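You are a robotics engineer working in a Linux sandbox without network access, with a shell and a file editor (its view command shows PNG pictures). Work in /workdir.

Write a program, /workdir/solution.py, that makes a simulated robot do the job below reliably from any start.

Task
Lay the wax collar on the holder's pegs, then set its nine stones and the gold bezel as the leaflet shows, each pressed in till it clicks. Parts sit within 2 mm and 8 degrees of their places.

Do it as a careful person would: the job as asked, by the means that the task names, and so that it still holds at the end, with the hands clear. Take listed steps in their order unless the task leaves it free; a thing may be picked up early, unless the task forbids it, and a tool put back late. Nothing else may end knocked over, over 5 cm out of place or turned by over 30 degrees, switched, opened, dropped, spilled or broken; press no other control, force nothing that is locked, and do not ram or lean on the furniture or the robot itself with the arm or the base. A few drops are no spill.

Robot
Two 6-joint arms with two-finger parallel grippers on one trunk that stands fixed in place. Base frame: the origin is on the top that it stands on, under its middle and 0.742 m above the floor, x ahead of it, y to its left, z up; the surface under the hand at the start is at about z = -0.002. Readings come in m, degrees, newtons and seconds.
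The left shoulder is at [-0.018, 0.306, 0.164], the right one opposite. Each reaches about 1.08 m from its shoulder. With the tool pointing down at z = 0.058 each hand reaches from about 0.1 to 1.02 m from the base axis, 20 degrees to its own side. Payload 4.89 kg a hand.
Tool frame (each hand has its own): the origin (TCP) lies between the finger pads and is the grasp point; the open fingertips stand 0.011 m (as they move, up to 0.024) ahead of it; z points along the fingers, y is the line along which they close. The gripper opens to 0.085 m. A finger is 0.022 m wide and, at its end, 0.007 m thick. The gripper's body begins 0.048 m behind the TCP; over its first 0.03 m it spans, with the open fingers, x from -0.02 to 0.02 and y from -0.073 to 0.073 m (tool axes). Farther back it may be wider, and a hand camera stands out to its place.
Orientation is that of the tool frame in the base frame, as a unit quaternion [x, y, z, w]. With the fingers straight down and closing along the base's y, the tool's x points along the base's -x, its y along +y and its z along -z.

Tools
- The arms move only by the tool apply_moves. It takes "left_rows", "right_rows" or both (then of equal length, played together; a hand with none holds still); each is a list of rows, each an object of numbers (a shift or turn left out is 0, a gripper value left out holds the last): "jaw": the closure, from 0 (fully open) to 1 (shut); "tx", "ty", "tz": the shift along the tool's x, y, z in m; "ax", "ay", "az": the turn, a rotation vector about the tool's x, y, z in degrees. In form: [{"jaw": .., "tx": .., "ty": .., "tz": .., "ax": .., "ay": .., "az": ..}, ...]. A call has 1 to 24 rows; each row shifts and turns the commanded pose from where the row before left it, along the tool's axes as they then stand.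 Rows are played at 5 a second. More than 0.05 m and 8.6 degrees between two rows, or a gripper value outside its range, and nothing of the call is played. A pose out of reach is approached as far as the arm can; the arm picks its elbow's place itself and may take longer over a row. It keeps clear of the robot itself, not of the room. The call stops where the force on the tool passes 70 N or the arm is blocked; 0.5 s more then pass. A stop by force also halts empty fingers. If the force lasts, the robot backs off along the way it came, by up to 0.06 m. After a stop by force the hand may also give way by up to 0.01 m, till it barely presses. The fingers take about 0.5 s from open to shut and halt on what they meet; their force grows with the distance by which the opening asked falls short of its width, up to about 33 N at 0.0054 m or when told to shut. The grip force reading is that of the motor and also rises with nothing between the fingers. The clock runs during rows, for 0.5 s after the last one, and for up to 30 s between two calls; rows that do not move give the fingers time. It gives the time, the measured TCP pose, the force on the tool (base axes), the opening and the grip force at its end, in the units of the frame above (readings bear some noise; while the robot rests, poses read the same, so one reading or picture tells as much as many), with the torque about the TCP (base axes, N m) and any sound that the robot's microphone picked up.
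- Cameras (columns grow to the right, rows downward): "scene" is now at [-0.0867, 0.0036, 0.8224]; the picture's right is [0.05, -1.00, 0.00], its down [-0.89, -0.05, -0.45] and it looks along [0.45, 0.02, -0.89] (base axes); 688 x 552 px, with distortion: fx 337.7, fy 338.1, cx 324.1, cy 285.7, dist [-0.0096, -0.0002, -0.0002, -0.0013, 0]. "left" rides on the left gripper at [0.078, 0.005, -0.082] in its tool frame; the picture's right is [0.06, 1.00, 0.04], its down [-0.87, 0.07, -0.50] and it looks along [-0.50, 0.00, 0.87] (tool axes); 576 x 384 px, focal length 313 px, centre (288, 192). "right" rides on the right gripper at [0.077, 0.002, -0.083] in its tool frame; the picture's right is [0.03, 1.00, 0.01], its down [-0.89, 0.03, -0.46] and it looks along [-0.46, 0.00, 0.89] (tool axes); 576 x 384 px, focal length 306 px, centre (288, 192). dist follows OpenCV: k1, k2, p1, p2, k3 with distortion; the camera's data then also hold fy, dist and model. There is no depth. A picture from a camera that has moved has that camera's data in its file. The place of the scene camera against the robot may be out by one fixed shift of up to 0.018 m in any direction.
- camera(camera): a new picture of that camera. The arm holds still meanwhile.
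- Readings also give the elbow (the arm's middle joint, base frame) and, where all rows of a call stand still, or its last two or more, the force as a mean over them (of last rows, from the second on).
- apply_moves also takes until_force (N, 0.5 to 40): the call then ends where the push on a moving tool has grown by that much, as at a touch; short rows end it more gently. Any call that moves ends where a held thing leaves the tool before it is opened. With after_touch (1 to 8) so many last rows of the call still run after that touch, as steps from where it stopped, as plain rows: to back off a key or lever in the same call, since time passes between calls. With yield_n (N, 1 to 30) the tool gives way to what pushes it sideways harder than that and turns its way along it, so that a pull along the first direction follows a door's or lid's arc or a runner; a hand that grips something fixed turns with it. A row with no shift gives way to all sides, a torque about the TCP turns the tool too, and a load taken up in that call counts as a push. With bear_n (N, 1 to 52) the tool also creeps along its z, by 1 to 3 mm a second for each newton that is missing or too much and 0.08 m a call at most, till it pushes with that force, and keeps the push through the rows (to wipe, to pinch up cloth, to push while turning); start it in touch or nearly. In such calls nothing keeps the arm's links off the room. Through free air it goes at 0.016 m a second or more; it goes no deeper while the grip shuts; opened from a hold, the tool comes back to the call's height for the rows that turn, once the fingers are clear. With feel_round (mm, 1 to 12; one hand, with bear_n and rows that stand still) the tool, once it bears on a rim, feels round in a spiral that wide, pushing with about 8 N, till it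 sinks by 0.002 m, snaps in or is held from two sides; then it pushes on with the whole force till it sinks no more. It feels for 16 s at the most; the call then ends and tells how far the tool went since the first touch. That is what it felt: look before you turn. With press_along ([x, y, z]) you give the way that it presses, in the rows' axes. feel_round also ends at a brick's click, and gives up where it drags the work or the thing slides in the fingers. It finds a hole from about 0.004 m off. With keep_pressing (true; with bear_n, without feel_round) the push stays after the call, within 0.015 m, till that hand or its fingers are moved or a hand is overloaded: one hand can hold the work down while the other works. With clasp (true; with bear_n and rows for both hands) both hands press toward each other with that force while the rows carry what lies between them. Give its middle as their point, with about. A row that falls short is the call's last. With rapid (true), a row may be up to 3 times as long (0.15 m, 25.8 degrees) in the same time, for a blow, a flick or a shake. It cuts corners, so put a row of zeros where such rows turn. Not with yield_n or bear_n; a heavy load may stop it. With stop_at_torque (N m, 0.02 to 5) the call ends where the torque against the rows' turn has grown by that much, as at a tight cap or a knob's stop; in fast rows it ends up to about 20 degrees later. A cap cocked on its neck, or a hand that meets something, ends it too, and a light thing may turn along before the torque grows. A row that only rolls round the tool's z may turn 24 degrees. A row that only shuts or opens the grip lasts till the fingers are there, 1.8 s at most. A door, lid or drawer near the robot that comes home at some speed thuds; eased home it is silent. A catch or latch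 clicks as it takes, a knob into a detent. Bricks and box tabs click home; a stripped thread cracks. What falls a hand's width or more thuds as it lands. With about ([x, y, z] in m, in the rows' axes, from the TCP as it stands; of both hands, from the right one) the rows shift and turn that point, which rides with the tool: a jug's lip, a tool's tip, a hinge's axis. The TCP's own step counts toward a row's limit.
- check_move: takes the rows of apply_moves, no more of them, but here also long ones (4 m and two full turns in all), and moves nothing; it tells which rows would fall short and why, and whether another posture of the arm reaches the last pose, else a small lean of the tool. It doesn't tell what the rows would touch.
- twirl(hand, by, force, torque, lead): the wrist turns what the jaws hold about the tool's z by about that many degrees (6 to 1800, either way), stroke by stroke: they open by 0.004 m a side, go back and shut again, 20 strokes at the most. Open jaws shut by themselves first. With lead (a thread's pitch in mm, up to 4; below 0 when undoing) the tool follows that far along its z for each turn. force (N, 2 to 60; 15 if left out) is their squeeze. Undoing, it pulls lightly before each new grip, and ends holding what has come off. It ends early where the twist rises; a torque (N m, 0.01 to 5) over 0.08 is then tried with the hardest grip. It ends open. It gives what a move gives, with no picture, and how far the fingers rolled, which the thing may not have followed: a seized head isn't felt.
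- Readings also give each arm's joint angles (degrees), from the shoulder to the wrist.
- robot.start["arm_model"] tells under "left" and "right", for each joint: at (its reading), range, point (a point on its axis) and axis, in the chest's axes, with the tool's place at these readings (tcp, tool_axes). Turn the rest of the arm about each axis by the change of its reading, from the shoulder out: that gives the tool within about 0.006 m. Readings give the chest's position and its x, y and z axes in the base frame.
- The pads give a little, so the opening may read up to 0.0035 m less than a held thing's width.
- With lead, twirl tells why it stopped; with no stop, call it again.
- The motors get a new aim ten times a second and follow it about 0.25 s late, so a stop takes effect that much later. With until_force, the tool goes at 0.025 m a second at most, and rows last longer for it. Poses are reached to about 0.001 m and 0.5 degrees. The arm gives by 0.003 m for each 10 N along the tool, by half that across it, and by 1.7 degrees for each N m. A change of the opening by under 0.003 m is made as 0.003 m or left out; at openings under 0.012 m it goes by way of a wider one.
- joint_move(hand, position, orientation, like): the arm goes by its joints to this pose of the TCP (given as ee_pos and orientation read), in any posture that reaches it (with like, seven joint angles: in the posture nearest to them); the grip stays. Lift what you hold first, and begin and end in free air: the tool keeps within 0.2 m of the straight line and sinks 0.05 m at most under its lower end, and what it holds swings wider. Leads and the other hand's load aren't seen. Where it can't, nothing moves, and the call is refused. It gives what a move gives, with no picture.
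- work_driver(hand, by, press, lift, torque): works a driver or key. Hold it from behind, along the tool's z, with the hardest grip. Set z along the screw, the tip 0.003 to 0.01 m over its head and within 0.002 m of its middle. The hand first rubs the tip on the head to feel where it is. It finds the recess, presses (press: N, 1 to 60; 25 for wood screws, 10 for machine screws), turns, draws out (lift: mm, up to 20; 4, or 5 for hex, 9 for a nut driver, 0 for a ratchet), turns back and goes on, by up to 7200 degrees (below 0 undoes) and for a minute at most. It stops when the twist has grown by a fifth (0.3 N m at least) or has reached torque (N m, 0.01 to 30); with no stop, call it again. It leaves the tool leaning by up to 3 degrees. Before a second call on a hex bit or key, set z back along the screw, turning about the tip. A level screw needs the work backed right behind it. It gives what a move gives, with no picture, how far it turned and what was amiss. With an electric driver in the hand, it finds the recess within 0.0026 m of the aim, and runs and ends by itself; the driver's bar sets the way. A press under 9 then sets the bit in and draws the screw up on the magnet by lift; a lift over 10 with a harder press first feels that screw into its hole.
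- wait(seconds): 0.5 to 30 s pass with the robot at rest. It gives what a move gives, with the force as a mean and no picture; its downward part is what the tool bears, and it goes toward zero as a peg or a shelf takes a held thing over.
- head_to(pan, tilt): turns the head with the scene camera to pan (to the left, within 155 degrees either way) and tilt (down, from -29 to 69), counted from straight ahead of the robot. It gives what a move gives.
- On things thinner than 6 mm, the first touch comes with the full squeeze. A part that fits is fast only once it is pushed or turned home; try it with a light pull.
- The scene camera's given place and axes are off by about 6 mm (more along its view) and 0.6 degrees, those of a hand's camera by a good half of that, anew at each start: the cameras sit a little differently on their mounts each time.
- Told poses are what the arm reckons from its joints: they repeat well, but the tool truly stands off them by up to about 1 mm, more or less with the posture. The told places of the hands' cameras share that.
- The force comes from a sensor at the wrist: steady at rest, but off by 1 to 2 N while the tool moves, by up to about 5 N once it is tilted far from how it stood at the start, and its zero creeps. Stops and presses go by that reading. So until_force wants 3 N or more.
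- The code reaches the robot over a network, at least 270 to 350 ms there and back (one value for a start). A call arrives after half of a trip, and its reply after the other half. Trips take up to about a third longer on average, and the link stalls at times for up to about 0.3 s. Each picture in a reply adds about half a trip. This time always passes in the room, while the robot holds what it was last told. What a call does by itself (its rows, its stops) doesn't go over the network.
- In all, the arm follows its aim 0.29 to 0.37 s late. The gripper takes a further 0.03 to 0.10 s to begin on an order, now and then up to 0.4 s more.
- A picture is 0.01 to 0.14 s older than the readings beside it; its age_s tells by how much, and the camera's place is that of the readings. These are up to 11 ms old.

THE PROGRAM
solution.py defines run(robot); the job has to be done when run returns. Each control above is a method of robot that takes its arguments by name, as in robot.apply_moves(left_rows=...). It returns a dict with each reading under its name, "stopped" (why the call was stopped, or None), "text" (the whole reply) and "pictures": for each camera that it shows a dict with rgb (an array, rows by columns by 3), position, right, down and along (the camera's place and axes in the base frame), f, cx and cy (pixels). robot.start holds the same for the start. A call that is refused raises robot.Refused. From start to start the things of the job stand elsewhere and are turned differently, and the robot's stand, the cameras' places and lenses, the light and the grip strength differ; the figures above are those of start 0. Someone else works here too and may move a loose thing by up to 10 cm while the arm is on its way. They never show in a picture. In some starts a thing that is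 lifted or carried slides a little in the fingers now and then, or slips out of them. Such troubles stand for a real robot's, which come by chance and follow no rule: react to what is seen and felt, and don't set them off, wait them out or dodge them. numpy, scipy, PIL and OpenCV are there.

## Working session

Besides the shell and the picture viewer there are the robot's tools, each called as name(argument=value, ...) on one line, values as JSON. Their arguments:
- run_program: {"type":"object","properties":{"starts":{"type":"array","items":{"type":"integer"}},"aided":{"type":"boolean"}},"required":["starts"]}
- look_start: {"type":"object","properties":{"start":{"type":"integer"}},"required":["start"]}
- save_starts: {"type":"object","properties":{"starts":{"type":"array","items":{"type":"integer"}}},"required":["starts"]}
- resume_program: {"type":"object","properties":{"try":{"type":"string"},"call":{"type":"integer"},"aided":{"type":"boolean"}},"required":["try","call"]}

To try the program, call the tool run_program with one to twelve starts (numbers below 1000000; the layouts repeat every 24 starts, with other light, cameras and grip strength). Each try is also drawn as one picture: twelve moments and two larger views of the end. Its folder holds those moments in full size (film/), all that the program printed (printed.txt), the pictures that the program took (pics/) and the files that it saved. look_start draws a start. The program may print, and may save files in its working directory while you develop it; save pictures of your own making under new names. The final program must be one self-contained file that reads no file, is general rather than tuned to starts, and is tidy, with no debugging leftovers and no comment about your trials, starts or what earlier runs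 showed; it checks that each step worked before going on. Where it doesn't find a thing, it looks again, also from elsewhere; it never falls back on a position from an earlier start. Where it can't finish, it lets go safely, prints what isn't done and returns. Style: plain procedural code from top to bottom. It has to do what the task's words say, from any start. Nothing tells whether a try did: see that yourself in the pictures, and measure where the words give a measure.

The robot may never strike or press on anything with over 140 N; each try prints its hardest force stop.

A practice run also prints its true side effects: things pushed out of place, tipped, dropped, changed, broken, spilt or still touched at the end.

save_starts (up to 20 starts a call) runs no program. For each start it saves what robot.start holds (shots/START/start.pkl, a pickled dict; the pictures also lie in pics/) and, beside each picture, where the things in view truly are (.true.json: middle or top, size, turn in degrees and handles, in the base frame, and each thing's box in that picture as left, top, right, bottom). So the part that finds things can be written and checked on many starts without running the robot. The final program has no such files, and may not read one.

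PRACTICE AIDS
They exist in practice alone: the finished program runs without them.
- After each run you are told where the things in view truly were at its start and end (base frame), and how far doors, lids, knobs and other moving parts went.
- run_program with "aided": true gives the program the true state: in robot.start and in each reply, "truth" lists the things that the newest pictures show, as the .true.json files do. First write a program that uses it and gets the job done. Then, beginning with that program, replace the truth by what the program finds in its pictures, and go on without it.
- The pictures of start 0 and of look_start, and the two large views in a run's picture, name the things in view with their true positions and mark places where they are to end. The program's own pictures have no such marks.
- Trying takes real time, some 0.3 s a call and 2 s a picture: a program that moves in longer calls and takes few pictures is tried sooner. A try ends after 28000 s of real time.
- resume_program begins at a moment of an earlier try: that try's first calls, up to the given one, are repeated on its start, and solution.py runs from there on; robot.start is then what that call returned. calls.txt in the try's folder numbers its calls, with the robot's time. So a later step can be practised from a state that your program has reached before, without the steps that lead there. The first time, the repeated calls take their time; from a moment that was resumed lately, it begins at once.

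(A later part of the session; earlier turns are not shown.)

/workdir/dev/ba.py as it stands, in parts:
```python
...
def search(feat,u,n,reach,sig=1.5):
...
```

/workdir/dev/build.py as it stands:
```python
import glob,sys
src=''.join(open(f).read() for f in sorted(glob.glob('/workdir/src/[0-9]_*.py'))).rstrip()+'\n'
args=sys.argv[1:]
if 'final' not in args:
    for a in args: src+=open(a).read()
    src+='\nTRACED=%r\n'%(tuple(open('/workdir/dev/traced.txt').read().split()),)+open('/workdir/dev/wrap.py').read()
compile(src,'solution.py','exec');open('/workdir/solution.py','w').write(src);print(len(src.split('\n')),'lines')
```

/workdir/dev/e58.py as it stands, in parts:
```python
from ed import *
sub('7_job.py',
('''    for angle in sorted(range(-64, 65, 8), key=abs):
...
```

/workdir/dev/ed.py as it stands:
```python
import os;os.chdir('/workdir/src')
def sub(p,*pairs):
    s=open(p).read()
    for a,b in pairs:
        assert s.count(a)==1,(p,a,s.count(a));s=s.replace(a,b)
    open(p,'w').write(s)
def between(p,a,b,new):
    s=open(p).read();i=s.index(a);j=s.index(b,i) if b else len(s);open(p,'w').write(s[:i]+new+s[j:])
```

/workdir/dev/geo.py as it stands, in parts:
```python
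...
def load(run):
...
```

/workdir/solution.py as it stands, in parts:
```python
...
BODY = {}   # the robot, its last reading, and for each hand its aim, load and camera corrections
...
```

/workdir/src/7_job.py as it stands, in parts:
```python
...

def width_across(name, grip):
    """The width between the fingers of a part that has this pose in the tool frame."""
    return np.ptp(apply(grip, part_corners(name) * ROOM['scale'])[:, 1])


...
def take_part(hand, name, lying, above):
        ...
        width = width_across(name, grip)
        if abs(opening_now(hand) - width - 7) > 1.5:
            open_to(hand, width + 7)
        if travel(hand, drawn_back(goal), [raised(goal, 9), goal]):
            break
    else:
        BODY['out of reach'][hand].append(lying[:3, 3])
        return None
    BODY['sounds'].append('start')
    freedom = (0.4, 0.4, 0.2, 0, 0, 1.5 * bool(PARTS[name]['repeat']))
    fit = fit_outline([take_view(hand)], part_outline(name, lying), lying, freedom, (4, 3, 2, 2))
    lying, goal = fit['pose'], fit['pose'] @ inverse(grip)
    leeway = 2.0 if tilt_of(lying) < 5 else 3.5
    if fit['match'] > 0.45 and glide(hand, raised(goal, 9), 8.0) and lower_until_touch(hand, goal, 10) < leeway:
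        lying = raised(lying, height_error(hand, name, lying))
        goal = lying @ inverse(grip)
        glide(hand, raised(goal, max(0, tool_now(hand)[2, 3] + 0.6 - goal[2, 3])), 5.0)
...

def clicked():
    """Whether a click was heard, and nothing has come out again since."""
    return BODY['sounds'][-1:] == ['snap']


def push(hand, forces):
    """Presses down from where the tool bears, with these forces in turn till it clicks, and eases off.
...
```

```bash
cd /workdir/dev && cat > e59.py <<'E'
from ed import *
s=open('7_job.py').read()
assert s.count("BODY['sounds'].append('start')")==3
s=s.replace("BODY['sounds'].append('start')","listen_anew()")
old='''def clicked():
    """Whether a click was heard, and nothing has come out again since."""
    return BODY['sounds'][-1:] == ['snap']


'''
assert old in s
s=s.replace(old,'').replace('def width_across(','''def listen_anew():
    """From here on, earlier clicks don't count."""
    BODY['sounds'].append('silence')


'''+old+'def width_across(')
open('7_job.py','w').write(s)
E
python e59.py && python build.py final && cp -r ../src ../src_050 && awk 'length>120' ../solution.py | wc -l; grep -nE "truth|open\(|pickle|print\(|import " ../solution.py; grep -niE "#.*(start|trial|run )|\"\"\".*(trial| runs)" ../solution.py; tail -25 ../solution.py
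```

```text
1649 lines
0
6:from itertools import islice, product
8:import cv2
9:import numpy as np
10:from scipy import ndimage
11:from scipy.spatial.transform import Rotation
1641:        print('Stopped:', trouble)
1648:    print('Not done: ' + ', '.join(name for name, _ in to_do) if to_do else 'The collar is laid and all parts are in.')
    look_there_first(name, ROOM['set'].pop((name, angle)))
    return True


def run(robot):
    begin(robot)
    to_do = [('wax collar', 0.0)] + STEPS
    try:
        ROOM['collar'] = lay_collar(survey())
        to_do.pop(0)
        for _ in range(2 * len(STEPS)):
            BODY['sounds'].clear()
            if not (to_do and set_part(*to_do[0])):
                break
            earlier = [step for step in STEPS if step not in to_do and 'pop' in BODY['sounds']]
            to_do[:1] = [step for step in earlier if come_loose(*step)]
    except Exception as trouble:
        print('Stopped:', trouble)
    hand = BODY['working']
    if opening_now(hand) > 5 and reading(hand, 'gripper_force') > 1:
        lower_to_ground(hand)
        let_go(hand)
    for hand in (hand, OTHER[hand]):
        park(hand)
    print('Not done: ' + ', '.join(name for name, _ in to_do) if to_do else 'The collar is laid and all parts are in.')
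```

run_program(starts=[48000,52802,60004,72006,84008,96010,120012,144014,240016,360018,480020,720022])

```text
start 48000: the program ran to its end; ended at 762 s after 387 calls; force stops 0; side effects: none; picture: runs/050_start48000/film.png
truly, at the start (base frame, m): wax collar model middle [0.194, 0.22, 0.015], turned -87.0 degrees; large oval stone middle [0.338, -0.301, 0.01], turned 32.0 degrees; square stone middle [0.198, -0.231, 0.003], turned -154.0 degrees; square stone middle [0.449, -0.284, 0.003], turned -54.0 degrees; small oval stone middle [0.209, -0.11, 0.003], turned 107.0 degrees; small oval stone middle [0.128, -0.207, 0.003], turned -35.0 degrees; round stone middle [0.421, -0.243, 0.003], turned -153.0 degrees; small round stone middle [0.152, -0.044, 0.003], turned 163.0 degrees; small round stone middle [0.429, -0.12, 0.003], turned -3.0 degrees; beaded bezel middle [0.564, -0.302, 0.002], turned 96.0 degrees; leaflet middle [0.527, 0.138, 0.13], turned -97.0 degrees; shellac jar middle [0.619, -0.39, 0.049], turned -99.0 degrees; talc jar middle [0.638, -0.782, 0.049], turned -63.0 degrees
truly, at the end (base frame, m): wax collar model middle [0.303, 0.011, 0.029], turned -89.0 degrees; large oval stone middle [0.271, 0.011, 0.036], turned 91.0 degrees; square stone middle [0.276, 0.041, 0.035], turned -89.0 degrees; square stone middle [0.277, -0.019, 0.035], turned 1.0 degrees; small oval stone middle [0.288, 0.064, 0.035], turned 90.0 degrees; small oval stone middle [0.29, -0.042, 0.035], turned -90.0 degrees; round stone middle [0.308, -0.059, 0.035], turned 67.0 degrees; round stone middle [0.306, 0.082, 0.035], turned -116.0 degrees; small round stone middle [0.328, -0.07, 0.035], turned 112.0 degrees; small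 round stone middle [0.325, 0.094, 0.035], turned 94.0 degrees; beaded bezel middle [0.271, 0.011, 0.034], turned 90.0 degrees
The collar is laid and all parts are in.

start 52802: the program ran to its end; ended at 893 s after 431 calls; force stops 0; side effects: none; picture: runs/050_start52802/film.png
truly, at the start (base frame, m): wax collar model middle [0.255, 0.443, 0.016], turned -120.0 degrees; large oval stone middle [0.443, 0.055, 0.005], turned 143.0 degrees; square stone middle [0.16, 0.199, 0.004], turned 8.0 degrees; square stone middle [0.1, -0.252, 0.004], turned -35.0 degrees; small oval stone middle [0.173, -0.007, 0.004], turned 6.0 degrees; small oval stone middle [0.173, -0.139, 0.004], turned 109.0 degrees; round stone middle [0.332, -0.011, 0.004], turned 166.0 degrees; round stone middle [0.267, -0.254, 0.004], turned 88.0 degrees; small round stone middle [0.416, -0.161, 0.004], turned -95.0 degrees; small round stone middle [0.317, -0.061, 0.01], turned 40.0 degrees; beaded bezel middle [0.109, 0.048, 0.003], turned 120.0 degrees; leaflet middle [0.584, 0.214, 0.135], turned -88.0 degrees; stone paper carton middle [0.597, 0.648, 0.034], turned -128.0 degrees; shellac jar middle [0.622, -0.339, 0.047], turned -152.0 degrees; model rest middle [0.246, 0.443, 0.006], turned -102.0 degrees; stone sorting board middle [0.312, -0.139, 0.002], turned -97.0 degrees
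truly, at the end (base frame, m): wax collar model middle [0.283, 0.134, 0.031], turned -89.0 degrees; large oval stone middle [0.25, 0.134, 0.038], turned 92.0 degrees; square stone middle [0.256, 0.102, 0.037], turned 1.0 degrees; square stone middle [0.256, 0.165, 0.037], turned 1.0 degrees; small oval stone middle [0.268, 0.189, 0.037], turned 92.0 degrees; small oval stone middle [0.269, 0.079, 0.037], turned 90.0 degrees; round stone middle [0.288, 0.061, 0.037], turned -139.0 degrees; round stone middle [0.286, 0.207, 0.037], turned 155.0 degrees; small round stone middle [0.307, 0.219, 0.037], turned -58.0 degrees; small round stone middle [0.308, 0.049, 0.037], turned -25.0 degrees; beaded bezel middle [0.25, 0.134, 0.036], turned 91.0 degrees
The collar is laid and all parts are in.

start 60004: the program ran to its end; ended at 1539 s after 726 calls; force stops 0; side effects: none; picture: runs/050_start60004/film.png
truly, at the start (base frame, m): wax collar model middle [0.315, 0.317, 0.009], turned -46.0 degrees; large oval stone middle [0.455, -0.353, -0.002], turned 141.0 degrees; square stone middle [0.257, -0.181, 0.004], turned -22.0 degrees; small oval stone middle [0.092, -0.002, -0.003], turned -28.0 degrees; small oval stone middle [0.424, -0.172, -0.003], turned -33.0 degrees; round stone middle [0.147, -0.132, -0.003], turned 60.0 degrees; round stone middle [0.41, -0.27, -0.003], turned 89.0 degrees; small round stone middle [0.409, -0.219, -0.003], turned -106.0 degrees; small round stone middle [0.434, 0.044, -0.003], turned 3.0 degrees; beaded bezel middle [0.26, -0.35, -0.004], turned 69.0 degrees; leaflet middle [0.599, 0.029, 0.126], turned -97.0 degrees; shellac jar middle [0.611, -0.353, 0.045], turned -95.0 degrees; talc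 jar middle [0.523, -0.695, 0.045], turned -154.0 degrees; stone sorting board middle [0.299, -0.205, -0.005], turned -93.0 degrees
truly, at the end (base frame, m): wax collar model middle [0.311, 0.073, 0.025], turned -96.0 degrees; large oval stone middle [0.278, 0.077, 0.031], turned -96.0 degrees; square stone middle [0.287, 0.108, 0.031], turned -7.0 degrees; square stone middle [0.281, 0.045, 0.031], turned -96.0 degrees; small oval stone middle [0.291, 0.019, 0.031], turned 83.0 degrees; small oval stone middle [0.303, 0.13, 0.031], turned -96.0 degrees; round stone middle [0.307, -0.001, 0.031], turned 146.0 degrees; round stone middle [0.323, 0.147, 0.031], turned 164.0 degrees; small round stone middle [0.346, 0.156, 0.031], turned -60.0 degrees; small round stone middle [0.327, -0.015, 0.031], turned -22.0 degrees; beaded bezel middle [0.278, 0.077, 0.029], turned 84.0 degrees
The collar is laid and all parts are in.

start 72006: the program ran to its end; ended at 973 s after 473 calls; force stops 0; side effects: none; picture: runs/050_start72006/film.png
truly, at the start (base frame, m): large oval stone middle [0.176, -0.126, 0.012], turned -148.0 degrees; square stone middle [0.419, -0.353, 0.005], turned 7.0 degrees; square stone middle [0.078, -0.202, 0.005], turned -171.0 degrees; small oval stone middle [0.096, -0.259, 0.005], turned -1.0 degrees; small oval stone middle [0.359, -0.047, 0.005], turned -58.0 degrees; round stone middle [0.218, -0.245, 0.011], turned -83.0 degrees; round stone middle [0.421, -0.184, 0.005], turned -23.0 degrees; small round stone middle [0.275, -0.092, 0.011], turned 101.0 degrees; small round stone middle [0.35, -0.257, 0.005], turned 19.0 degrees; beaded bezel middle [0.12, -0.048, 0.004], turned -40.0 degrees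; leaflet middle [0.521, 0.128, 0.138], turned -99.0 degrees; shellac jar middle [0.526, -0.362, 0.051], turned -76.0 degrees; talc jar middle [0.521, -0.667, 0.051], turned -90.0 degrees
truly, at the end (base frame, m): wax collar model middle [0.239, 0.084, 0.032], turned -94.0 degrees; large oval stone middle [0.206, 0.087, 0.038], turned -94.0 degrees; square stone middle [0.209, 0.055, 0.038], turned 85.0 degrees; square stone middle [0.214, 0.117, 0.038], turned -95.0 degrees; small oval stone middle [0.229, 0.139, 0.038], turned -95.0 degrees; small oval stone middle [0.22, 0.031, 0.038], turned -94.0 degrees; round stone middle [0.237, 0.012, 0.038], turned -34.0 degrees; round stone middle [0.248, 0.156, 0.038], turned -81.0 degrees; small round stone middle [0.269, 0.166, 0.038], turned 147.0 degrees; small round stone middle [0.256, -0.002, 0.038], turned -52.0 degrees; beaded bezel middle [0.206, 0.087, 0.036], turned -94.0 degrees
The collar is laid and all parts are in.

start 84008: the program ran to its end; ended at 840 s after 414 calls; force stops 1, the hardest at 84 N; side effects: none; picture: runs/050_start84008/film.png
truly, at the start (base frame, m): wax collar model middle [0.227, 0.285, 0.011], turned -106.0 degrees; large oval stone middle [0.156, 0.033, 0.001], turned -178.0 degrees; square stone middle [0.389, 0.089, 0.0], turned 44.0 degrees; square stone middle [0.359, -0.401, 0.0], turned -132.0 degrees; small oval stone middle [0.315, -0.12, 0.0], turned -171.0 degrees; small oval stone middle [0.439, -0.357, 0.0], turned -81.0 degrees; round stone middle [0.257, -0.284, 0.006], turned -137.0 degrees; round stone middle [0.413, 0.013, 0.0], turned 163.0 degrees; small round stone middle [0.429, 0.087, 0.0], turned -40.0 degrees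; beaded bezel middle [0.097, -0.105, -0.002], turned -124.0 degrees; shellac jar middle [0.545, -0.459, 0.048], turned -81.0 degrees; leaflet middle [0.561, 0.003, 0.119], turned -97.0 degrees; stone paper carton middle [0.588, 0.518, 0.032], turned -105.0 degrees; model rest middle [0.226, 0.285, 0.001], turned -106.0 degrees; stone sorting board middle [0.218, -0.269, -0.002], turned -86.0 degrees
truly, at the end (base frame, m): wax collar model middle [0.261, 0.037, 0.027], turned -96.0 degrees; large oval stone middle [0.228, 0.04, 0.033], turned 85.0 degrees; square stone middle [0.231, 0.009, 0.033], turned -6.0 degrees; square stone middle [0.237, 0.071, 0.033], turned 174.0 degrees; small oval stone middle [0.252, 0.093, 0.033], turned -95.0 degrees; small oval stone middle [0.241, -0.016, 0.033], turned -96.0 degrees; round stone middle [0.257, -0.036, 0.033], turned -89.0 degrees; round stone middle [0.272, 0.109, 0.033], turned 103.0 degrees; small round stone middle [0.294, 0.119, 0.033], turned 6.0 degrees; beaded bezel middle [0.228, 0.04, 0.031], turned -96.0 degrees
The collar is laid and all parts are in.

start 96010: the program ran to its end; ended at 1014 s after 492 calls; force stops 0; side effects: none; picture: runs/050_start96010/film.png
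truly, at the start (base frame, m): wax collar model middle [0.238, 0.4, 0.016], turned -102.0 degrees; large oval stone middle [0.138, 0.124, 0.005], turned -38.0 degrees; square stone middle [0.074, 0.101, 0.005], turned 157.0 degrees; square stone middle [0.162, 0.178, 0.005], turned -164.0 degrees; small oval stone middle [0.346, -0.121, 0.005], turned -140.0 degrees; round stone middle [0.336, -0.299, 0.005], turned -20.0 degrees; round stone middle [0.396, 0.08, 0.005], turned -58.0 degrees; small round stone middle [0.115, 0.009, 0.005], turned -76.0 degrees; small round stone middle [0.379, 0.128, 0.005], turned 1.0 degrees; beaded bezel middle [0.112, -0.114, 0.003], turned 42.0 degrees; leaflet middle [0.558, 0.105, 0.14], turned -92.0 degrees; stone paper carton middle [0.622, 0.642, 0.036], turned -55.0 degrees; shellac jar middle [0.568, -0.359, 0.049], turned -152.0 degrees
truly, at the end (base frame, m): wax collar model middle [0.27, 0.138, 0.032], turned -95.0 degrees; large oval stone middle [0.236, 0.14, 0.039], turned -94.0 degrees; square stone middle [0.245, 0.172, 0.039], turned -95.0 degrees; square stone middle [0.239, 0.108, 0.039], turned 175.0 degrees; small oval stone middle [0.25, 0.082, 0.039], turned -95.0 degrees; small oval stone middle [0.26, 0.195, 0.039], turned -94.0 degrees; round stone middle [0.28, 0.212, 0.039], turned 73.0 degrees; round stone middle [0.267, 0.062, 0.039], turned 6.0 degrees; small round stone middle [0.302, 0.222, 0.039], turned -14.0 degrees; small round stone middle [0.287, 0.048, 0.039], turned -55.0 degrees; beaded bezel middle [0.236, 0.14, 0.037], turned -95.0 degrees
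The collar is laid and all parts are in.

start 120012: the program ran to its end; ended at 937 s after 442 calls; force stops 0; side effects: none; picture: runs/050_start120012/film.png
truly, at the start (base frame, m): wax collar model middle [0.334, 0.238, 0.01], turned 85.0 degrees; large oval stone middle [0.332, -0.317, 0.005], turned -93.0 degrees; square stone middle [0.201, -0.061, -0.002], turned 119.0 degrees; square stone middle [0.166, -0.063, -0.002], turned 101.0 degrees; small oval stone middle [0.381, -0.044, -0.002], turned -18.0 degrees; small oval stone middle [0.499, -0.229, -0.002], turned 52.0 degrees; round stone middle [0.313, -0.415, -0.002], turned 104.0 degrees; small round stone middle [0.357, -0.335, 0.004], turned -164.0 degrees; small round stone middle [0.39, -0.1, -0.002], turned 170.0 degrees; beaded bezel middle [0.334, -0.159, -0.004], turned 152.0 degrees; shellac jar middle [0.64, -0.521, 0.043], turned -91.0 degrees; leaflet middle [0.545, 0.039, 0.132], turned -84.0 degrees; talc jar middle [0.59, -0.802, 0.043], turned -78.0 degrees; stone sorting board middle [0.291, -0.296, -0.004], turned -85.0 degrees; rubber pad middle [0.392, -0.903, 0.008], turned -34.0 degrees
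truly, at the end (base frame, m): wax collar model middle [0.299, -0.006, 0.025], turned -91.0 degrees; large oval stone middle [0.266, -0.005, 0.031], turned -93.0 degrees; square stone middle [0.271, -0.036, 0.03], turned 178.0 degrees; square stone middle [0.273, 0.026, 0.03], turned 88.0 degrees; small oval stone middle [0.286, 0.049, 0.03], turned -91.0 degrees; small oval stone middle [0.283, -0.06, 0.03], turned 89.0 degrees; round stone middle [0.304, 0.066, 0.03], turned 139.0 degrees; round stone middle [0.3, -0.078, 0.03], turned -69.0 degrees; small round stone middle [0.325, 0.078, 0.03], turned -128.0 degrees; small round stone middle [0.321, -0.09, 0.03], turned 147.0 degrees; beaded bezel middle [0.266, -0.005, 0.029], turned -92.0 degrees
The collar is laid and all parts are in.

start 144014: the program ran to its end; ended at 862 s after 407 calls; force stops 0; side effects: none; picture: runs/050_start144014/film.png
truly, at the start (base frame, m): wax collar model middle [0.269, 0.409, 0.013], turned -109.0 degrees; large oval stone middle [0.443, -0.258, 0.002], turned -174.0 degrees; square stone middle [0.152, 0.173, 0.001], turned -51.0 degrees; square stone middle [0.218, -0.093, 0.007], turned 80.0 degrees; small oval stone middle [0.424, -0.143, 0.001], turned 123.0 degrees; small oval stone middle [0.38, -0.109, 0.001], turned -154.0 degrees; round stone middle [0.085, -0.059, 0.001], turned -102.0 degrees; round stone middle [0.155, 0.094, 0.001], turned 79.0 degrees; small round stone middle [0.254, -0.305, 0.001], turned 69.0 degrees; small round stone middle [0.288, -0.118, 0.007], turned -123.0 degrees; beaded bezel middle [0.543, -0.077, 0.0], turned 171.0 degrees; shellac jar middle [0.565, -0.344, 0.047], turned -113.0 degrees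; leaflet middle [0.519, 0.215, 0.134], turned -100.0 degrees; stone sorting board middle [0.275, -0.158, -0.001], turned -93.0 degrees; model rest middle [0.265, 0.411, 0.003], turned -90.0 degrees
truly, at the end (base frame, m): wax collar model middle [0.254, 0.106, 0.028], turned -89.0 degrees; large oval stone middle [0.222, 0.105, 0.035], turned -88.0 degrees; square stone middle [0.228, 0.074, 0.034], turned -89.0 degrees; square stone middle [0.227, 0.136, 0.034], turned 91.0 degrees; small oval stone middle [0.239, 0.16, 0.034], turned 91.0 degrees; small oval stone middle [0.241, 0.05, 0.034], turned -87.0 degrees; round stone middle [0.257, 0.179, 0.034], turned -65.0 degrees; round stone middle [0.259, 0.033, 0.034], turned 134.0 degrees; small round stone middle [0.277, 0.191, 0.034], turned 91.0 degrees; small round stone middle [0.28, 0.021, 0.034], turned -174.0 degrees; beaded bezel middle [0.222, 0.105, 0.033], turned -89.0 degrees
The collar is laid and all parts are in.

start 240016: the program ran to its end; ended at 987 s after 482 calls; force stops 0; side effects: none; picture: runs/050_start240016/film.png
truly, at the start (base frame, m): wax collar model middle [0.219, 0.304, 0.014], turned -171.0 degrees; large oval stone middle [0.46, -0.411, 0.003], turned 90.0 degrees; square stone middle [0.435, -0.285, 0.003], turned 117.0 degrees; square stone middle [0.367, -0.14, 0.003], turned -90.0 degrees; small oval stone middle [0.186, -0.024, 0.003], turned 0.0 degrees; round stone middle [0.394, -0.016, 0.003], turned 59.0 degrees; round stone middle [0.388, 0.088, 0.003], turned -18.0 degrees; small round stone middle [0.163, -0.155, 0.003], turned -136.0 degrees; beaded bezel middle [0.272, -0.315, 0.007], turned -92.0 degrees; shellac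 jar middle [0.632, -0.458, 0.049], turned -154.0 degrees; leaflet middle [0.56, -0.015, 0.137], turned -88.0 degrees; talc jar middle [0.645, -0.761, 0.049], turned -146.0 degrees
truly, at the end (base frame, m): wax collar model middle [0.294, 0.015, 0.029], turned -87.0 degrees; large oval stone middle [0.263, 0.014, 0.035], turned 93.0 degrees; square stone middle [0.266, 0.044, 0.034], turned -177.0 degrees; square stone middle [0.27, -0.016, 0.034], turned -177.0 degrees; small oval stone middle [0.277, 0.067, 0.034], turned 93.0 degrees; small oval stone middle [0.283, -0.038, 0.034], turned 91.0 degrees; round stone middle [0.294, 0.086, 0.034], turned 121.0 degrees; round stone middle [0.301, -0.054, 0.034], turned -66.0 degrees; small round stone middle [0.322, -0.064, 0.034], turned 161.0 degrees; small round stone middle [0.313, 0.098, 0.034], turned 115.0 degrees; beaded bezel middle [0.263, 0.014, 0.033], turned -87.0 degrees
The collar is laid and all parts are in.

start 360018: the program ran to its end; ended at 784 s after 384 calls; force stops 0; side effects: none; picture: runs/050_start360018/film.png
truly, at the start (base frame, m): wax collar model middle [0.321, 0.337, 0.015], turned -93.0 degrees; large oval stone middle [0.46, -0.252, 0.004], turned 45.0 degrees; square stone middle [0.366, -0.02, 0.004], turned -86.0 degrees; square stone middle [0.378, -0.331, 0.004], turned -127.0 degrees; small oval stone middle [0.097, -0.242, 0.004], turned -164.0 degrees; small oval stone middle [0.115, 0.107, 0.004], turned 9.0 degrees; round stone middle [0.23, -0.361, 0.004], turned 110.0 degrees; round stone middle [0.158, -0.014, 0.004], turned 62.0 degrees; small round stone middle [0.126, 0.048, 0.004], turned 146.0 degrees; small round stone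 middle [0.238, -0.169, 0.01], turned 40.0 degrees; beaded bezel middle [0.444, -0.196, 0.002], turned -83.0 degrees; leaflet middle [0.523, 0.099, 0.13], turned -101.0 degrees; shellac jar middle [0.613, -0.364, 0.048], turned -46.0 degrees; stone sorting board middle [0.281, -0.208, 0.001], turned -101.0 degrees
truly, at the end (base frame, m): wax collar model middle [0.262, 0.045, 0.031], turned -93.0 degrees; large oval stone middle [0.229, 0.047, 0.038], turned 86.0 degrees; square stone middle [0.233, 0.014, 0.037], turned -3.0 degrees; square stone middle [0.236, 0.078, 0.037], turned 177.0 degrees; small oval stone middle [0.25, 0.102, 0.037], turned -91.0 degrees; small oval stone middle [0.245, -0.011, 0.037], turned -94.0 degrees; round stone middle [0.262, -0.03, 0.037], turned -170.0 degrees; round stone middle [0.27, 0.12, 0.037], turned 125.0 degrees; small round stone middle [0.291, 0.131, 0.037], turned 179.0 degrees; small round stone middle [0.283, -0.043, 0.037], turned -30.0 degrees; beaded bezel middle [0.229, 0.047, 0.036], turned -92.0 degrees
The collar is laid and all parts are in.

start 480020: the program ran to its end; ended at 1120 s after 538 calls; force stops 0; side effects: none; picture: runs/050_start480020/film.png
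truly, at the start (base frame, m): wax collar model middle [0.229, 0.268, 0.002], turned 106.0 degrees; large oval stone middle [0.41, -0.068, -0.004], turned -88.0 degrees; square stone middle [0.196, -0.059, -0.004], turned 24.0 degrees; square stone middle [0.332, -0.33, 0.002], turned 37.0 degrees; small oval stone middle [0.425, 0.122, -0.004], turned 64.0 degrees; small oval stone middle [0.192, -0.367, -0.004], turned -153.0 degrees; round stone middle [0.369, -0.305, 0.002], turned -55.0 degrees; round stone middle [0.336, -0.132, -0.004], turned 175.0 degrees; small round stone middle [0.169, -0.247, -0.004], turned 102.0 degrees; beaded bezel middle [0.432, 0.041, -0.006], turned 134.0 degrees; leaflet middle [0.581, 0.058, 0.116], turned -92.0 degrees; shellac jar middle [0.667, -0.424, 0.037], turned -142.0 degrees; stone sorting board middle [0.303, -0.283, -0.007], turned -84.0 degrees
truly, at the end (base frame, m): wax collar model middle [0.294, 0.027, 0.023], turned -87.0 degrees; large oval stone middle [0.26, 0.025, 0.03], turned -83.0 degrees; square stone middle [0.267, -0.006, 0.029], turned -87.0 degrees; square stone middle [0.265, 0.058, 0.029], turned 3.0 degrees; small oval stone middle [0.282, -0.03, 0.029], turned 93.0 degrees; small oval stone middle [0.277, 0.083, 0.029], turned -87.0 degrees; round stone middle [0.301, -0.048, 0.029], turned 16.0 degrees; round stone middle [0.294, 0.102, 0.029], turned -116.0 degrees; small round stone middle [0.315, 0.115, 0.029], turned 127.0 degrees; small round stone middle [0.323, -0.059, 0.029], turned -44.0 degrees; beaded bezel middle [0.26, 0.025, 0.028], turned 92.0 degrees
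The collar is laid and all parts are in.

start 720022: the program ran to its end; ended at 906 s after 437 calls; force stops 1, the hardest at 70 N; side effects: none; picture: runs/050_start720022/film.png
truly, at the start (base frame, m): wax collar model middle [0.282, 0.279, 0.012], turned -86.0 degrees; large oval stone middle [0.22, -0.322, 0.0], turned 42.0 degrees; square stone middle [0.405, -0.293, 0.005], turned -27.0 degrees; square stone middle [0.251, -0.176, 0.0], turned -99.0 degrees; small oval stone middle [0.32, 0.124, 0.0], turned -158.0 degrees; small oval stone middle [0.397, -0.447, 0.0], turned -12.0 degrees; round stone middle [0.254, -0.245, 0.0], turned -68.0 degrees; round stone middle [0.439, -0.161, 0.0], turned 139.0 degrees; small round stone middle [0.43, -0.003, 0.0], turned -128.0 degrees; small round stone middle [0.448, -0.35, 0.005], turned 179.0 degrees; beaded bezel middle [0.244, -0.381, -0.002], turned 22.0 degrees; leaflet middle [0.558, 0.103, 0.138], turned -84.0 degrees; shellac jar middle [0.751, -0.421, 0.046], turned -135.0 degrees; stone sorting board middle [0.407, -0.316, -0.003], turned -87.0 degrees
truly, at the end (base frame, m): wax collar model middle [0.332, -0.047, 0.026], turned -84.0 degrees; large oval stone middle [0.301, -0.05, 0.032], turned 97.0 degrees; square stone middle [0.302, -0.019, 0.032], turned 6.0 degrees; square stone middle [0.309, -0.08, 0.032], turned -173.0 degrees; small oval stone middle [0.324, -0.102, 0.032], turned -82.0 degrees; small oval stone middle [0.312, 0.005, 0.032], turned 97.0 degrees; round stone middle [0.344, -0.117, 0.032], turned -70.0 degrees; round stone middle [0.328, 0.025, 0.032], turned 18.0 degrees; small round stone middle [0.347, 0.039, 0.032], turned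 -111.0 degrees; small round stone middle [0.366, -0.127, 0.032], turned -79.0 degrees; beaded bezel middle [0.301, -0.05, 0.03], turned 97.0 degrees
The collar is laid and all parts are in.
```

```bash
cd /workdir/runs && ls 050_start84008 && sed -n '1,3p;150,153p' 050_start84008/calls.txt | cut -c1-300; grep -n -i "limit\|84 N" 050_start84008/calls.txt 050_start720022/calls.txt | cut -c1-300; ls 050_start84008/pics | tail -4
```

```text
calls.txt
film
film.png
pics
printed.txt
solution.py
1 1.8 s apply_moves
2 3.8 s apply_moves
3 4.1 s check_move
150 300.2 s check_move
151 303.6 s apply_moves
152 304.0 s camera
153 305.9 s apply_moves
451_left.json
451_left.png
459_left.json
459_left.png
```

View /workdir/runs/050_start84008/film.png

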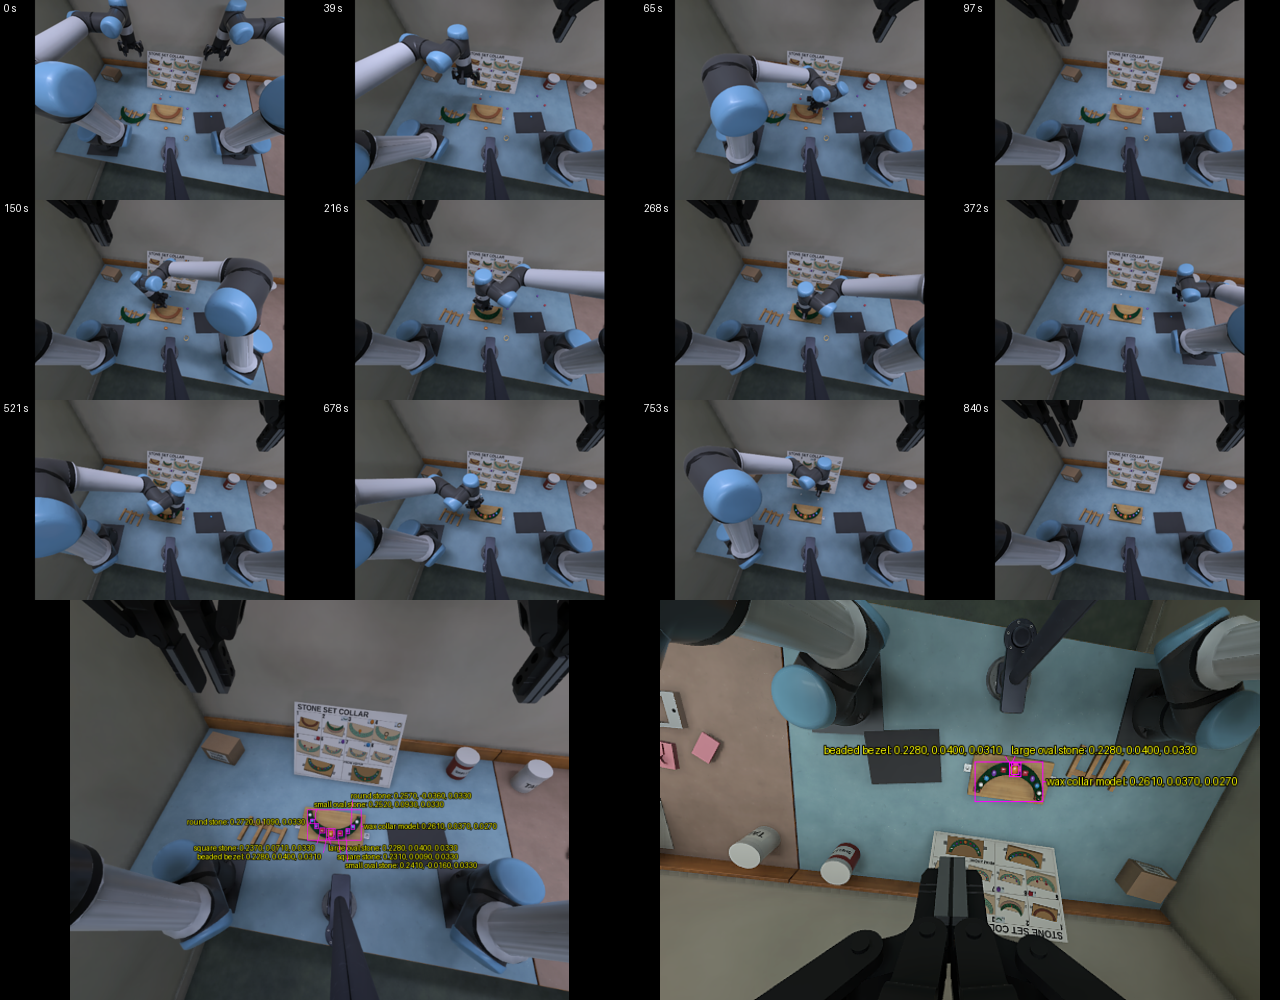

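```bash
cd /workdir/dev && cat > z6.py <<'E'
import pickle,glob,re,sys
n=0
for d in sorted(sum((glob.glob('/workdir/runs/'+a) for a in sys.argv[1:]),[])):
    try: L=pickle.load(open(d+'/log.pkl','rb'));T=open(d+'/trace.txt').read().split('\n')
    except Exception: continue
    n+=1
    for i,l in enumerate(L):
        if isinstance(l[2],dict) and 'passed its limit' in str(l[2].get('stopped')):
            h='left' if 'left_rows' in l[1] else 'right'
            ctx=[t for t in T if t and int(t.split()[0])<=i]
            part=[t for t in ctx if 'set_part' in t][-1:];fn=[re.search(r'(\w+)\(',t)[1] for t in ctx if re.search(r' (press_home|put_in_seat|take_part|put_down)\(',t)][-1:]
            j=int(ctx[-1].split()[0])
            print(d[14:],i,re.search(r'row (\d+)',l[2]['stopped'])[1],'/',len(l[1][h+'_rows']),re.search(r'limit at (\d+)',l[2]['stopped'])[1],'N',part and part[0][14:26],fn,re.search(r'(\w+)\(',ctx[-1])[1],'+%d'%(i-j),'before',[L[k][2][h+'_ft_force'][2] for k in (i-2,i-1) if L[k][0]=='apply_moves'],l[2].get('heard'))
print(n)
E
python z6.py "02[78]_*" "03*" "04*"
```

```text
027_start11 162 12 / 21 70 N gold bezel 0 ['press_home'] push +0 before [1.3, 7.3] snap
028_start8 327 7 / 17 74 N round stone  ['press_home'] push +0 before [0.1, 0.1] NoneTraceback (most recent call last):
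  File "/workdir/dev/z6.py", line 12, in <module>
    j=int(ctx[-1].split()[0])
          ~~~^^^^
IndexError: list index out of range
```

```bash
cd /workdir/dev && sed -i 's/            j=int(ctx/            if not ctx: continue\n            j=int(ctx/' z6.py && python z6.py "03*" "04*"
```

```text
030_start8 9 4 / 8 108 N [] [] glide +2 before [-0.1, 28.9] None
031_start8 4 6 / 10 83 N [] [] glide +1 before [0.0, 0.1] None
034_start17 428 1 / 3 74 N gold bezel 0 ['take_part'] open_to +0 before [0.6, -0.2] None
034_start17 464 5 / 5 76 N gold bezel 0 ['press_home'] push +2 before [32.0, 39.7] snap
034_start17 1666 1 / 3 116 N small round  ['take_part'] open_to +0 before [0.5, 0.0] None
034_start19 1057 1 / 3 70 N round stone  ['take_part'] open_to +0 before [1.2, 0.2] None
034_start19 1833 1 / 3 88 N gold bezel 0 ['take_part'] open_to +0 before [0.8, -0.1] None
034_start21 307 3 / 5 70 N gold bezel 0 ['press_home'] push +2 before [33.2, 40.9] snap
043_start129 200 5 / 5 70 N gold bezel 0 ['press_home'] push +2 before [33.2, 39.6] snap
044_start131 479 5 / 5 146 N round stone  ['put_down'] glide +0 before [-0.1, -1.3] None
044_start131 482 5 / 5 180 N round stone  ['put_down'] glide +0 before [-1.4] None
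044_start131 497 5 / 5 117 N round stone  ['put_down'] glide +0 before [-1.3] None
044_start131 500 5 / 5 192 N round stone  ['put_down'] glide +0 before [-0.9] None
044_start131 503 5 / 5 78 N round stone  ['put_down'] glide +0 before [-0.3] None
044_start131 535 5 / 5 139 N round stone  ['put_down'] glide +0 before [-0.2] None
044_start131 538 5 / 5 70 N round stone  ['put_down'] glide +0 before [0.1] None
044_start131 541 5 / 5 84 N round stone  ['put_down'] glide +0 before [-0.7] None
044_start131 546 5 / 5 92 N round stone  ['put_down'] glide +0 before [-0.3] None
044_start131 551 5 / 5 70 N round stone  ['put_down'] glide +0 before [-0.3] None
044_start131 562 5 / 5 150 N round stone  ['put_down'] glide +0 before [1.0] None
044_start131 573 5 / 5 91 N round stone  ['put_down'] glide +0 before [0.4] None
044_start133 94 1 / 3 70 N [] [] open_to +0 before [0.0, 0.0] None
044_start138 219 5 / 5 131 N large oval s ['put_down'] glide +0 before [1.2, 1.4] None
045_start111 818 1 / 3 70 N small oval s ['take_part'] open_to +0 before [1.3, 0.5] pop
045_start135 555 3 / 4 103 N round stone  ['put_down'] glide +0 before [3.4] None
045_start139 354 9 / 9 70 N small oval s ['press_home'] push +0 before [0.9, 1.2] snap
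046_start148 230 4 / 14 71 N square stone ['put_down'] travel +3 before [-0.3, 12.4] None
046_start149 167 10 / 10 70 N gold bezel 0 ['press_home'] push +0 before [0.4, 0.8] None
046_start149 526 1 / 3 70 N round stone  ['take_part'] open_to +0 before [0.8, 0.6] None
048_start154 197 6 / 6 70 N gold bezel 0 ['press_home'] push +1 before [1.1, 30.1] None
048_start167 192 1 / 3 70 N gold bezel 0 ['put_in_seat'] open_to +0 before [28.4, 5.0] None
118
```

```bash
cd /workdir/dev && cp ../solution.py ../final_050.py && python build.py
```

```text
1714 lines
```

run_program(starts=[84008,60004,720022,480020,201,203], aided=true)

```text
start 84008: the program ran to its end; ended at 795 s after 393 calls; force stops 0; side effects: none; picture: runs/051_start84008/film.png
truly, at the start (base frame, m): wax collar model middle [0.227, 0.285, 0.011], turned -106.0 degrees; large oval stone middle [0.156, 0.033, 0.001], turned -178.0 degrees; square stone middle [0.389, 0.089, 0.0], turned 44.0 degrees; square stone middle [0.359, -0.401, 0.0], turned -132.0 degrees; small oval stone middle [0.315, -0.12, 0.0], turned -171.0 degrees; small oval stone middle [0.439, -0.357, 0.0], turned -81.0 degrees; round stone middle [0.257, -0.284, 0.006], turned -137.0 degrees; round stone middle [0.413, 0.013, 0.0], turned 163.0 degrees; small round stone middle [0.429, 0.087, 0.0], turned -40.0 degrees; beaded bezel middle [0.097, -0.105, -0.002], turned -124.0 degrees; shellac jar middle [0.545, -0.459, 0.048], turned -81.0 degrees; leaflet middle [0.561, 0.003, 0.119], turned -97.0 degrees; stone paper carton middle [0.588, 0.518, 0.032], turned -105.0 degrees; model rest middle [0.226, 0.285, 0.001], turned -106.0 degrees; stone sorting board middle [0.218, -0.269, -0.002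], turned -86.0 degrees
truly, at the end (base frame, m): wax collar model middle [0.261, 0.036, 0.027], turned -96.0 degrees; large oval stone middle [0.229, 0.04, 0.033], turned 86.0 degrees; square stone middle [0.231, 0.008, 0.033], turned -6.0 degrees; square stone middle [0.237, 0.07, 0.033], turned 174.0 degrees; small oval stone middle [0.253, 0.093, 0.033], turned -96.0 degrees; small oval stone middle [0.241, -0.017, 0.033], turned -95.0 degrees; round stone middle [0.258, -0.037, 0.033], turned -179.0 degrees; round stone middle [0.272, 0.109, 0.033], turned 103.0 degrees; small round stone middle [0.294, 0.118, 0.033], turned 6.0 degrees; small round stone middle [0.277, -0.05, 0.033], turned -134.0 degrees; beaded bezel middle [0.229, 0.04, 0.031], turned -96.0 degrees; leaflet middle [0.561, 0.003, 0.119], turned -97.0 degrees; model rest middle [0.222, 0.286, 0.001], turned -106.0 degrees; stone sorting board middle [0.218, -0.269, -0.002], turned -86.0 degrees
The collar is laid and all parts are in.
VERDICT ok [1.6 0.3 0. ]
calls 393 pictures 70 snaps 10 clock 793.8 cpu 57

start 60004: the program ran to its end; ended at 912 s after 436 calls; force stops 0; side effects: none; picture: runs/051_start60004/film.png
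truly, at the start (base frame, m): wax collar model middle [0.315, 0.317, 0.009], turned -46.0 degrees; large oval stone middle [0.455, -0.353, -0.002], turned 141.0 degrees; square stone middle [0.257, -0.181, 0.004], turned -22.0 degrees; small oval stone middle [0.092, -0.002, -0.003], turned -28.0 degrees; small oval stone middle [0.424, -0.172, -0.003], turned -33.0 degrees; round stone middle [0.147, -0.132, -0.003], turned 60.0 degrees; round stone middle [0.41, -0.27, -0.003], turned 89.0 degrees; small round stone middle [0.409, -0.219, -0.003], turned -106.0 degrees; small round stone middle [0.434, 0.044, -0.003], turned 3.0 degrees; beaded bezel middle [0.26, -0.35, -0.004], turned 69.0 degrees; leaflet middle [0.599, 0.029, 0.126], turned -97.0 degrees; shellac jar middle [0.611, -0.353, 0.045], turned -95.0 degrees; talc jar middle [0.523, -0.695, 0.045], turned -154.0 degrees; stone sorting board middle [0.299, -0.205, -0.005], turned -93.0 degrees
truly, at the end (base frame, m): wax collar model middle [0.311, 0.072, 0.025], turned -96.0 degrees; large oval stone middle [0.278, 0.076, 0.031], turned -96.0 degrees; square stone middle [0.287, 0.107, 0.031], turned -6.0 degrees; square stone middle [0.281, 0.043, 0.031], turned 174.0 degrees; small oval stone middle [0.291, 0.018, 0.031], turned -95.0 degrees; small oval stone middle [0.303, 0.129, 0.031], turned -95.0 degrees; round stone middle [0.323, 0.145, 0.031], turned 136.0 degrees; round stone middle [0.307, -0.002, 0.031], turned 166.0 degrees; small round stone middle [0.346, 0.155, 0.031], turned -39.0 degrees; small round stone middle [0.327, -0.016, 0.031], turned -100.0 degrees; beaded bezel middle [0.278, 0.076, 0.029], turned 83.0 degrees; leaflet middle [0.599, 0.029, 0.126], turned -97.0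 degrees; model rest middle [0.313, 0.314, -0.001], turned -52.0 degrees; stone sorting board middle [0.299, -0.205, -0.005], turned -93.0 degrees
The collar is laid and all parts are in.
VERDICT ok [1.2 0.1 0. ]
calls 436 pictures 74 snaps 10 clock 911.2 cpu 62

start 720022: the program ran to its end; ended at 845 s after 405 calls; force stops 1, the hardest at 70 N; side effects: none; picture: runs/051_start720022/film.png
truly, at the start (base frame, m): wax collar model middle [0.282, 0.279, 0.012], turned -86.0 degrees; large oval stone middle [0.22, -0.322, 0.0], turned 42.0 degrees; square stone middle [0.405, -0.293, 0.005], turned -27.0 degrees; square stone middle [0.251, -0.176, 0.0], turned -99.0 degrees; small oval stone middle [0.32, 0.124, 0.0], turned -158.0 degrees; small oval stone middle [0.397, -0.447, 0.0], turned -12.0 degrees; round stone middle [0.254, -0.245, 0.0], turned -68.0 degrees; round stone middle [0.439, -0.161, 0.0], turned 139.0 degrees; small round stone middle [0.43, -0.003, 0.0], turned -128.0 degrees; small round stone middle [0.448, -0.35, 0.005], turned 179.0 degrees; beaded bezel middle [0.244, -0.381, -0.002], turned 22.0 degrees; leaflet middle [0.558, 0.103, 0.138], turned -84.0 degrees; shellac jar middle [0.751, -0.421, 0.046], turned -135.0 degrees; stone sorting board middle [0.407, -0.316, -0.003], turned -87.0 degrees
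truly, at the end (base frame, m): wax collar model middle [0.332, -0.047, 0.026], turned -84.0 degrees; large oval stone middle [0.301, -0.05, 0.032], turned 97.0 degrees; square stone middle [0.302, -0.019, 0.032], turned 6.0 degrees; square stone middle [0.309, -0.08, 0.032], turned -174.0 degrees; small oval stone middle [0.325, -0.102, 0.032], turned -83.0 degrees; small oval stone middle [0.312, 0.005, 0.032], turned 97.0 degrees; round stone middle [0.344, -0.117, 0.032], turned -25.0 degrees; round stone middle [0.328, 0.025, 0.032], turned 18.0 degrees; small round stone middle [0.347, 0.039, 0.032], turned -115.0 degrees; small round stone middle [0.366, -0.127, 0.032], turned -79.0 degrees; beaded bezel middle [0.301, -0.05, 0.03], turned 97.0 degrees; leaflet middle [0.558, 0.103, 0.138], turned -84.0 degrees; stone sorting board middle [0.407, -0.316, -0.003], turned -87.0 degrees; model rest middle [0.282, 0.277, 0.001], turned -97.0 degrees
The collar is laid and all parts are in.
VERDICT ok [1.6 0.6 0. ]
calls 405 pictures 68 snaps 10 clock 843.8 cpu 60

start 480020: the program ran to its end; ended at 1108 s after 546 calls; force stops 0; side effects: none; picture: runs/051_start480020/film.png
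truly, at the start (base frame, m): wax collar model middle [0.229, 0.268, 0.002], turned 106.0 degrees; large oval stone middle [0.41, -0.068, -0.004], turned -88.0 degrees; square stone middle [0.196, -0.059, -0.004], turned 24.0 degrees; square stone middle [0.332, -0.33, 0.002], turned 37.0 degrees; small oval stone middle [0.425, 0.122, -0.004], turned 64.0 degrees; small oval stone middle [0.192, -0.367, -0.004], turned -153.0 degrees; round stone middle [0.369, -0.305, 0.002], turned -55.0 degrees; round stone middle [0.336, -0.132, -0.004], turned 175.0 degrees; small round stone middle [0.169, -0.247, -0.004], turned 102.0 degrees; beaded bezel middle [0.432, 0.041, -0.006], turned 134.0 degrees; leaflet middle [0.581, 0.058, 0.116], turned -92.0 degrees; shellac jar middle [0.667, -0.424, 0.037], turned -142.0 degrees; stone sorting board middle [0.303, -0.283, -0.007], turned -84.0 degrees
truly, at the end (base frame, m): wax collar model middle [0.294, 0.028, 0.023], turned -87.0 degrees; large oval stone middle [0.261, 0.026, 0.03], turned -87.0 degrees; square stone middle [0.268, -0.006, 0.029], turned 3.0 degrees; square stone middle [0.265, 0.058, 0.029], turned 93.0 degrees; small oval stone middle [0.282, -0.029, 0.029], turned 93.0 degrees; small oval stone middle [0.277, 0.083, 0.029], turned 92.0 degrees; round stone middle [0.301, -0.047, 0.029], turned 17.0 degrees; round stone middle [0.294, 0.102, 0.029], turned -116.0 degrees; small round stone middle [0.315, 0.115, 0.029], turned 112.0 degrees; small round stone middle [0.323, -0.058, 0.029], turned -43.0 degrees; beaded bezel middle [0.261, 0.026, 0.028], turned 93.0 degrees; leaflet middle [0.581, 0.058, 0.116], turned -92.0 degrees; model rest middle [0.189, 0.232, -0.003], turned -47.0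 degrees; stone sorting board middle [0.303, -0.283, -0.007], turned -84.0 degrees
The collar is laid and all parts are in.
VERDICT ok [2.3 0.2 0. ]
calls 546 pictures 91 snaps 10 clock 1106.9 cpu 70

start 201: the program ran to its end; ended at 948 s after 450 calls; force stops 0; side effects: none; picture: runs/051_start201/film.png
truly, at the start (base frame, m): wax collar model middle [0.348, -0.254, 0.011], turned 97.0 degrees; large oval stone middle [0.222, -0.33, 0.0], turned -177.0 degrees; square stone middle [0.352, -0.42, 0.0], turned -139.0 degrees; square stone middle [0.232, -0.131, 0.0], turned 145.0 degrees; small oval stone middle [0.12, -0.202, 0.0], turned 13.0 degrees; round stone middle [0.229, 0.066, 0.0], turned 167.0 degrees; round stone middle [0.168, -0.273, 0.0], turned 132.0 degrees; small round stone middle [0.19, 0.314, 0.006], turned 7.0 degrees; small round stone middle [0.416, 0.065, 0.0], turned -10.0 degrees; beaded bezel middle [0.461, -0.439, -0.002], turned 167.0 degrees; leaflet middle [0.584, -0.118, 0.136], turned -85.0 degrees; shellac jar middle [0.676, -0.494, 0.046], turned -107.0 degrees; model rest middle [0.347, -0.254, 0.001], turned 101.0 degrees
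truly, at the end (base frame, m): wax collar model middle [0.324, -0.001, 0.026], turned -91.0 degrees; large oval stone middle [0.291, 0.0, 0.033], turned -91.0 degrees; square stone middle [0.297, 0.031, 0.032], turned 180.0 degrees; square stone middle [0.296, -0.031, 0.032], turned 179.0 degrees; small oval stone middle [0.31, 0.054, 0.032], turned 88.0 degrees; small oval stone middle [0.309, -0.055, 0.032], turned 88.0 degrees; round stone middle [0.328, 0.072, 0.032], turned -157.0 degrees; round stone middle [0.326, -0.073, 0.032], turned 155.0 degrees; small round stone middle [0.347, -0.085, 0.032], turned -116.0 degrees; small round stone middle [0.349, 0.083, 0.032], turned 11.0 degrees; beaded bezel middle [0.291, 0.0, 0.031], turned -91.0 degrees; leaflet middle [0.584, -0.118, 0.136], turned -85.0 degrees; model rest middle [0.348, -0.254, 0.001], turned 101.0 degrees; stone sorting board middle [0.255, 0.305, -0.003], turned 49.0 degrees
The collar is laid and all parts are in.
VERDICT ok [2.1 0.2 0. ]
calls 450 pictures 75 snaps 10 clock 947.2 cpu 69

start 203: the program ran to its end; ended at 900 s after 434 calls; force stops 0; side effects: none; picture: runs/051_start203/film.png
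truly, at the start (base frame, m): wax collar model middle [0.15, 0.21, 0.016], turned -96.0 degrees; large oval stone middle [0.464, -0.355, 0.005], turned -93.0 degrees; square stone middle [0.309, -0.27, 0.01], turned -132.0 degrees; square stone middle [0.126, -0.018, 0.004], turned -44.0 degrees; small oval stone middle [0.387, -0.1, 0.004], turned -59.0 degrees; round stone middle [0.373, -0.351, 0.007], turned 19.0 degrees; round stone middle [0.396, -0.023, 0.004], turned -64.0 degrees; small round stone middle [0.49, -0.18, 0.004], turned -140.0 degrees; beaded bezel middle [0.173, -0.068, 0.003], turned 104.0 degrees; leaflet middle [0.552, 0.075, 0.134], turned -82.0 degrees; shellac jar middle [0.623, -0.362, 0.051], turned -40.0 degrees; talc jar middle [0.662, -0.701, 0.051], turned -52.0 degrees
truly, at the end (base frame, m): wax collar model middle [0.294, 0.015, 0.031], turned -87.0 degrees; large oval stone middle [0.262, 0.013, 0.037], turned -86.0 degrees; square stone middle [0.269, -0.018, 0.037], turned -177.0 degrees; square stone middle [0.265, 0.044, 0.037], turned -87.0 degrees; small oval stone middle [0.283, -0.04, 0.037], turned -88.0 degrees; small oval stone middle [0.277, 0.068, 0.037], turned 94.0 degrees; round stone middle [0.302, -0.057, 0.037], turned -16.0 degrees; round stone middle [0.293, 0.087, 0.037], turned -25.0 degrees; small round stone middle [0.323, -0.067, 0.037], turned -68.0 degrees; small round stone middle [0.313, 0.1, 0.037], turned 124.0 degrees; beaded bezel middle [0.262, 0.013, 0.035], turned 94.0 degrees; leaflet middle [0.552, 0.075, 0.134], turned -82.0 degrees; model rest middle [0.155, 0.214, 0.006], turned -115.0 degrees; stone sorting board middle [0.299, -0.253, 0.002], turned -90.0 degrees
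The collar is laid and all parts are in.
VERDICT ok [2.4 0.3 0. ]
calls 434 pictures 73 snaps 10 clock 899.2 cpu 60
```

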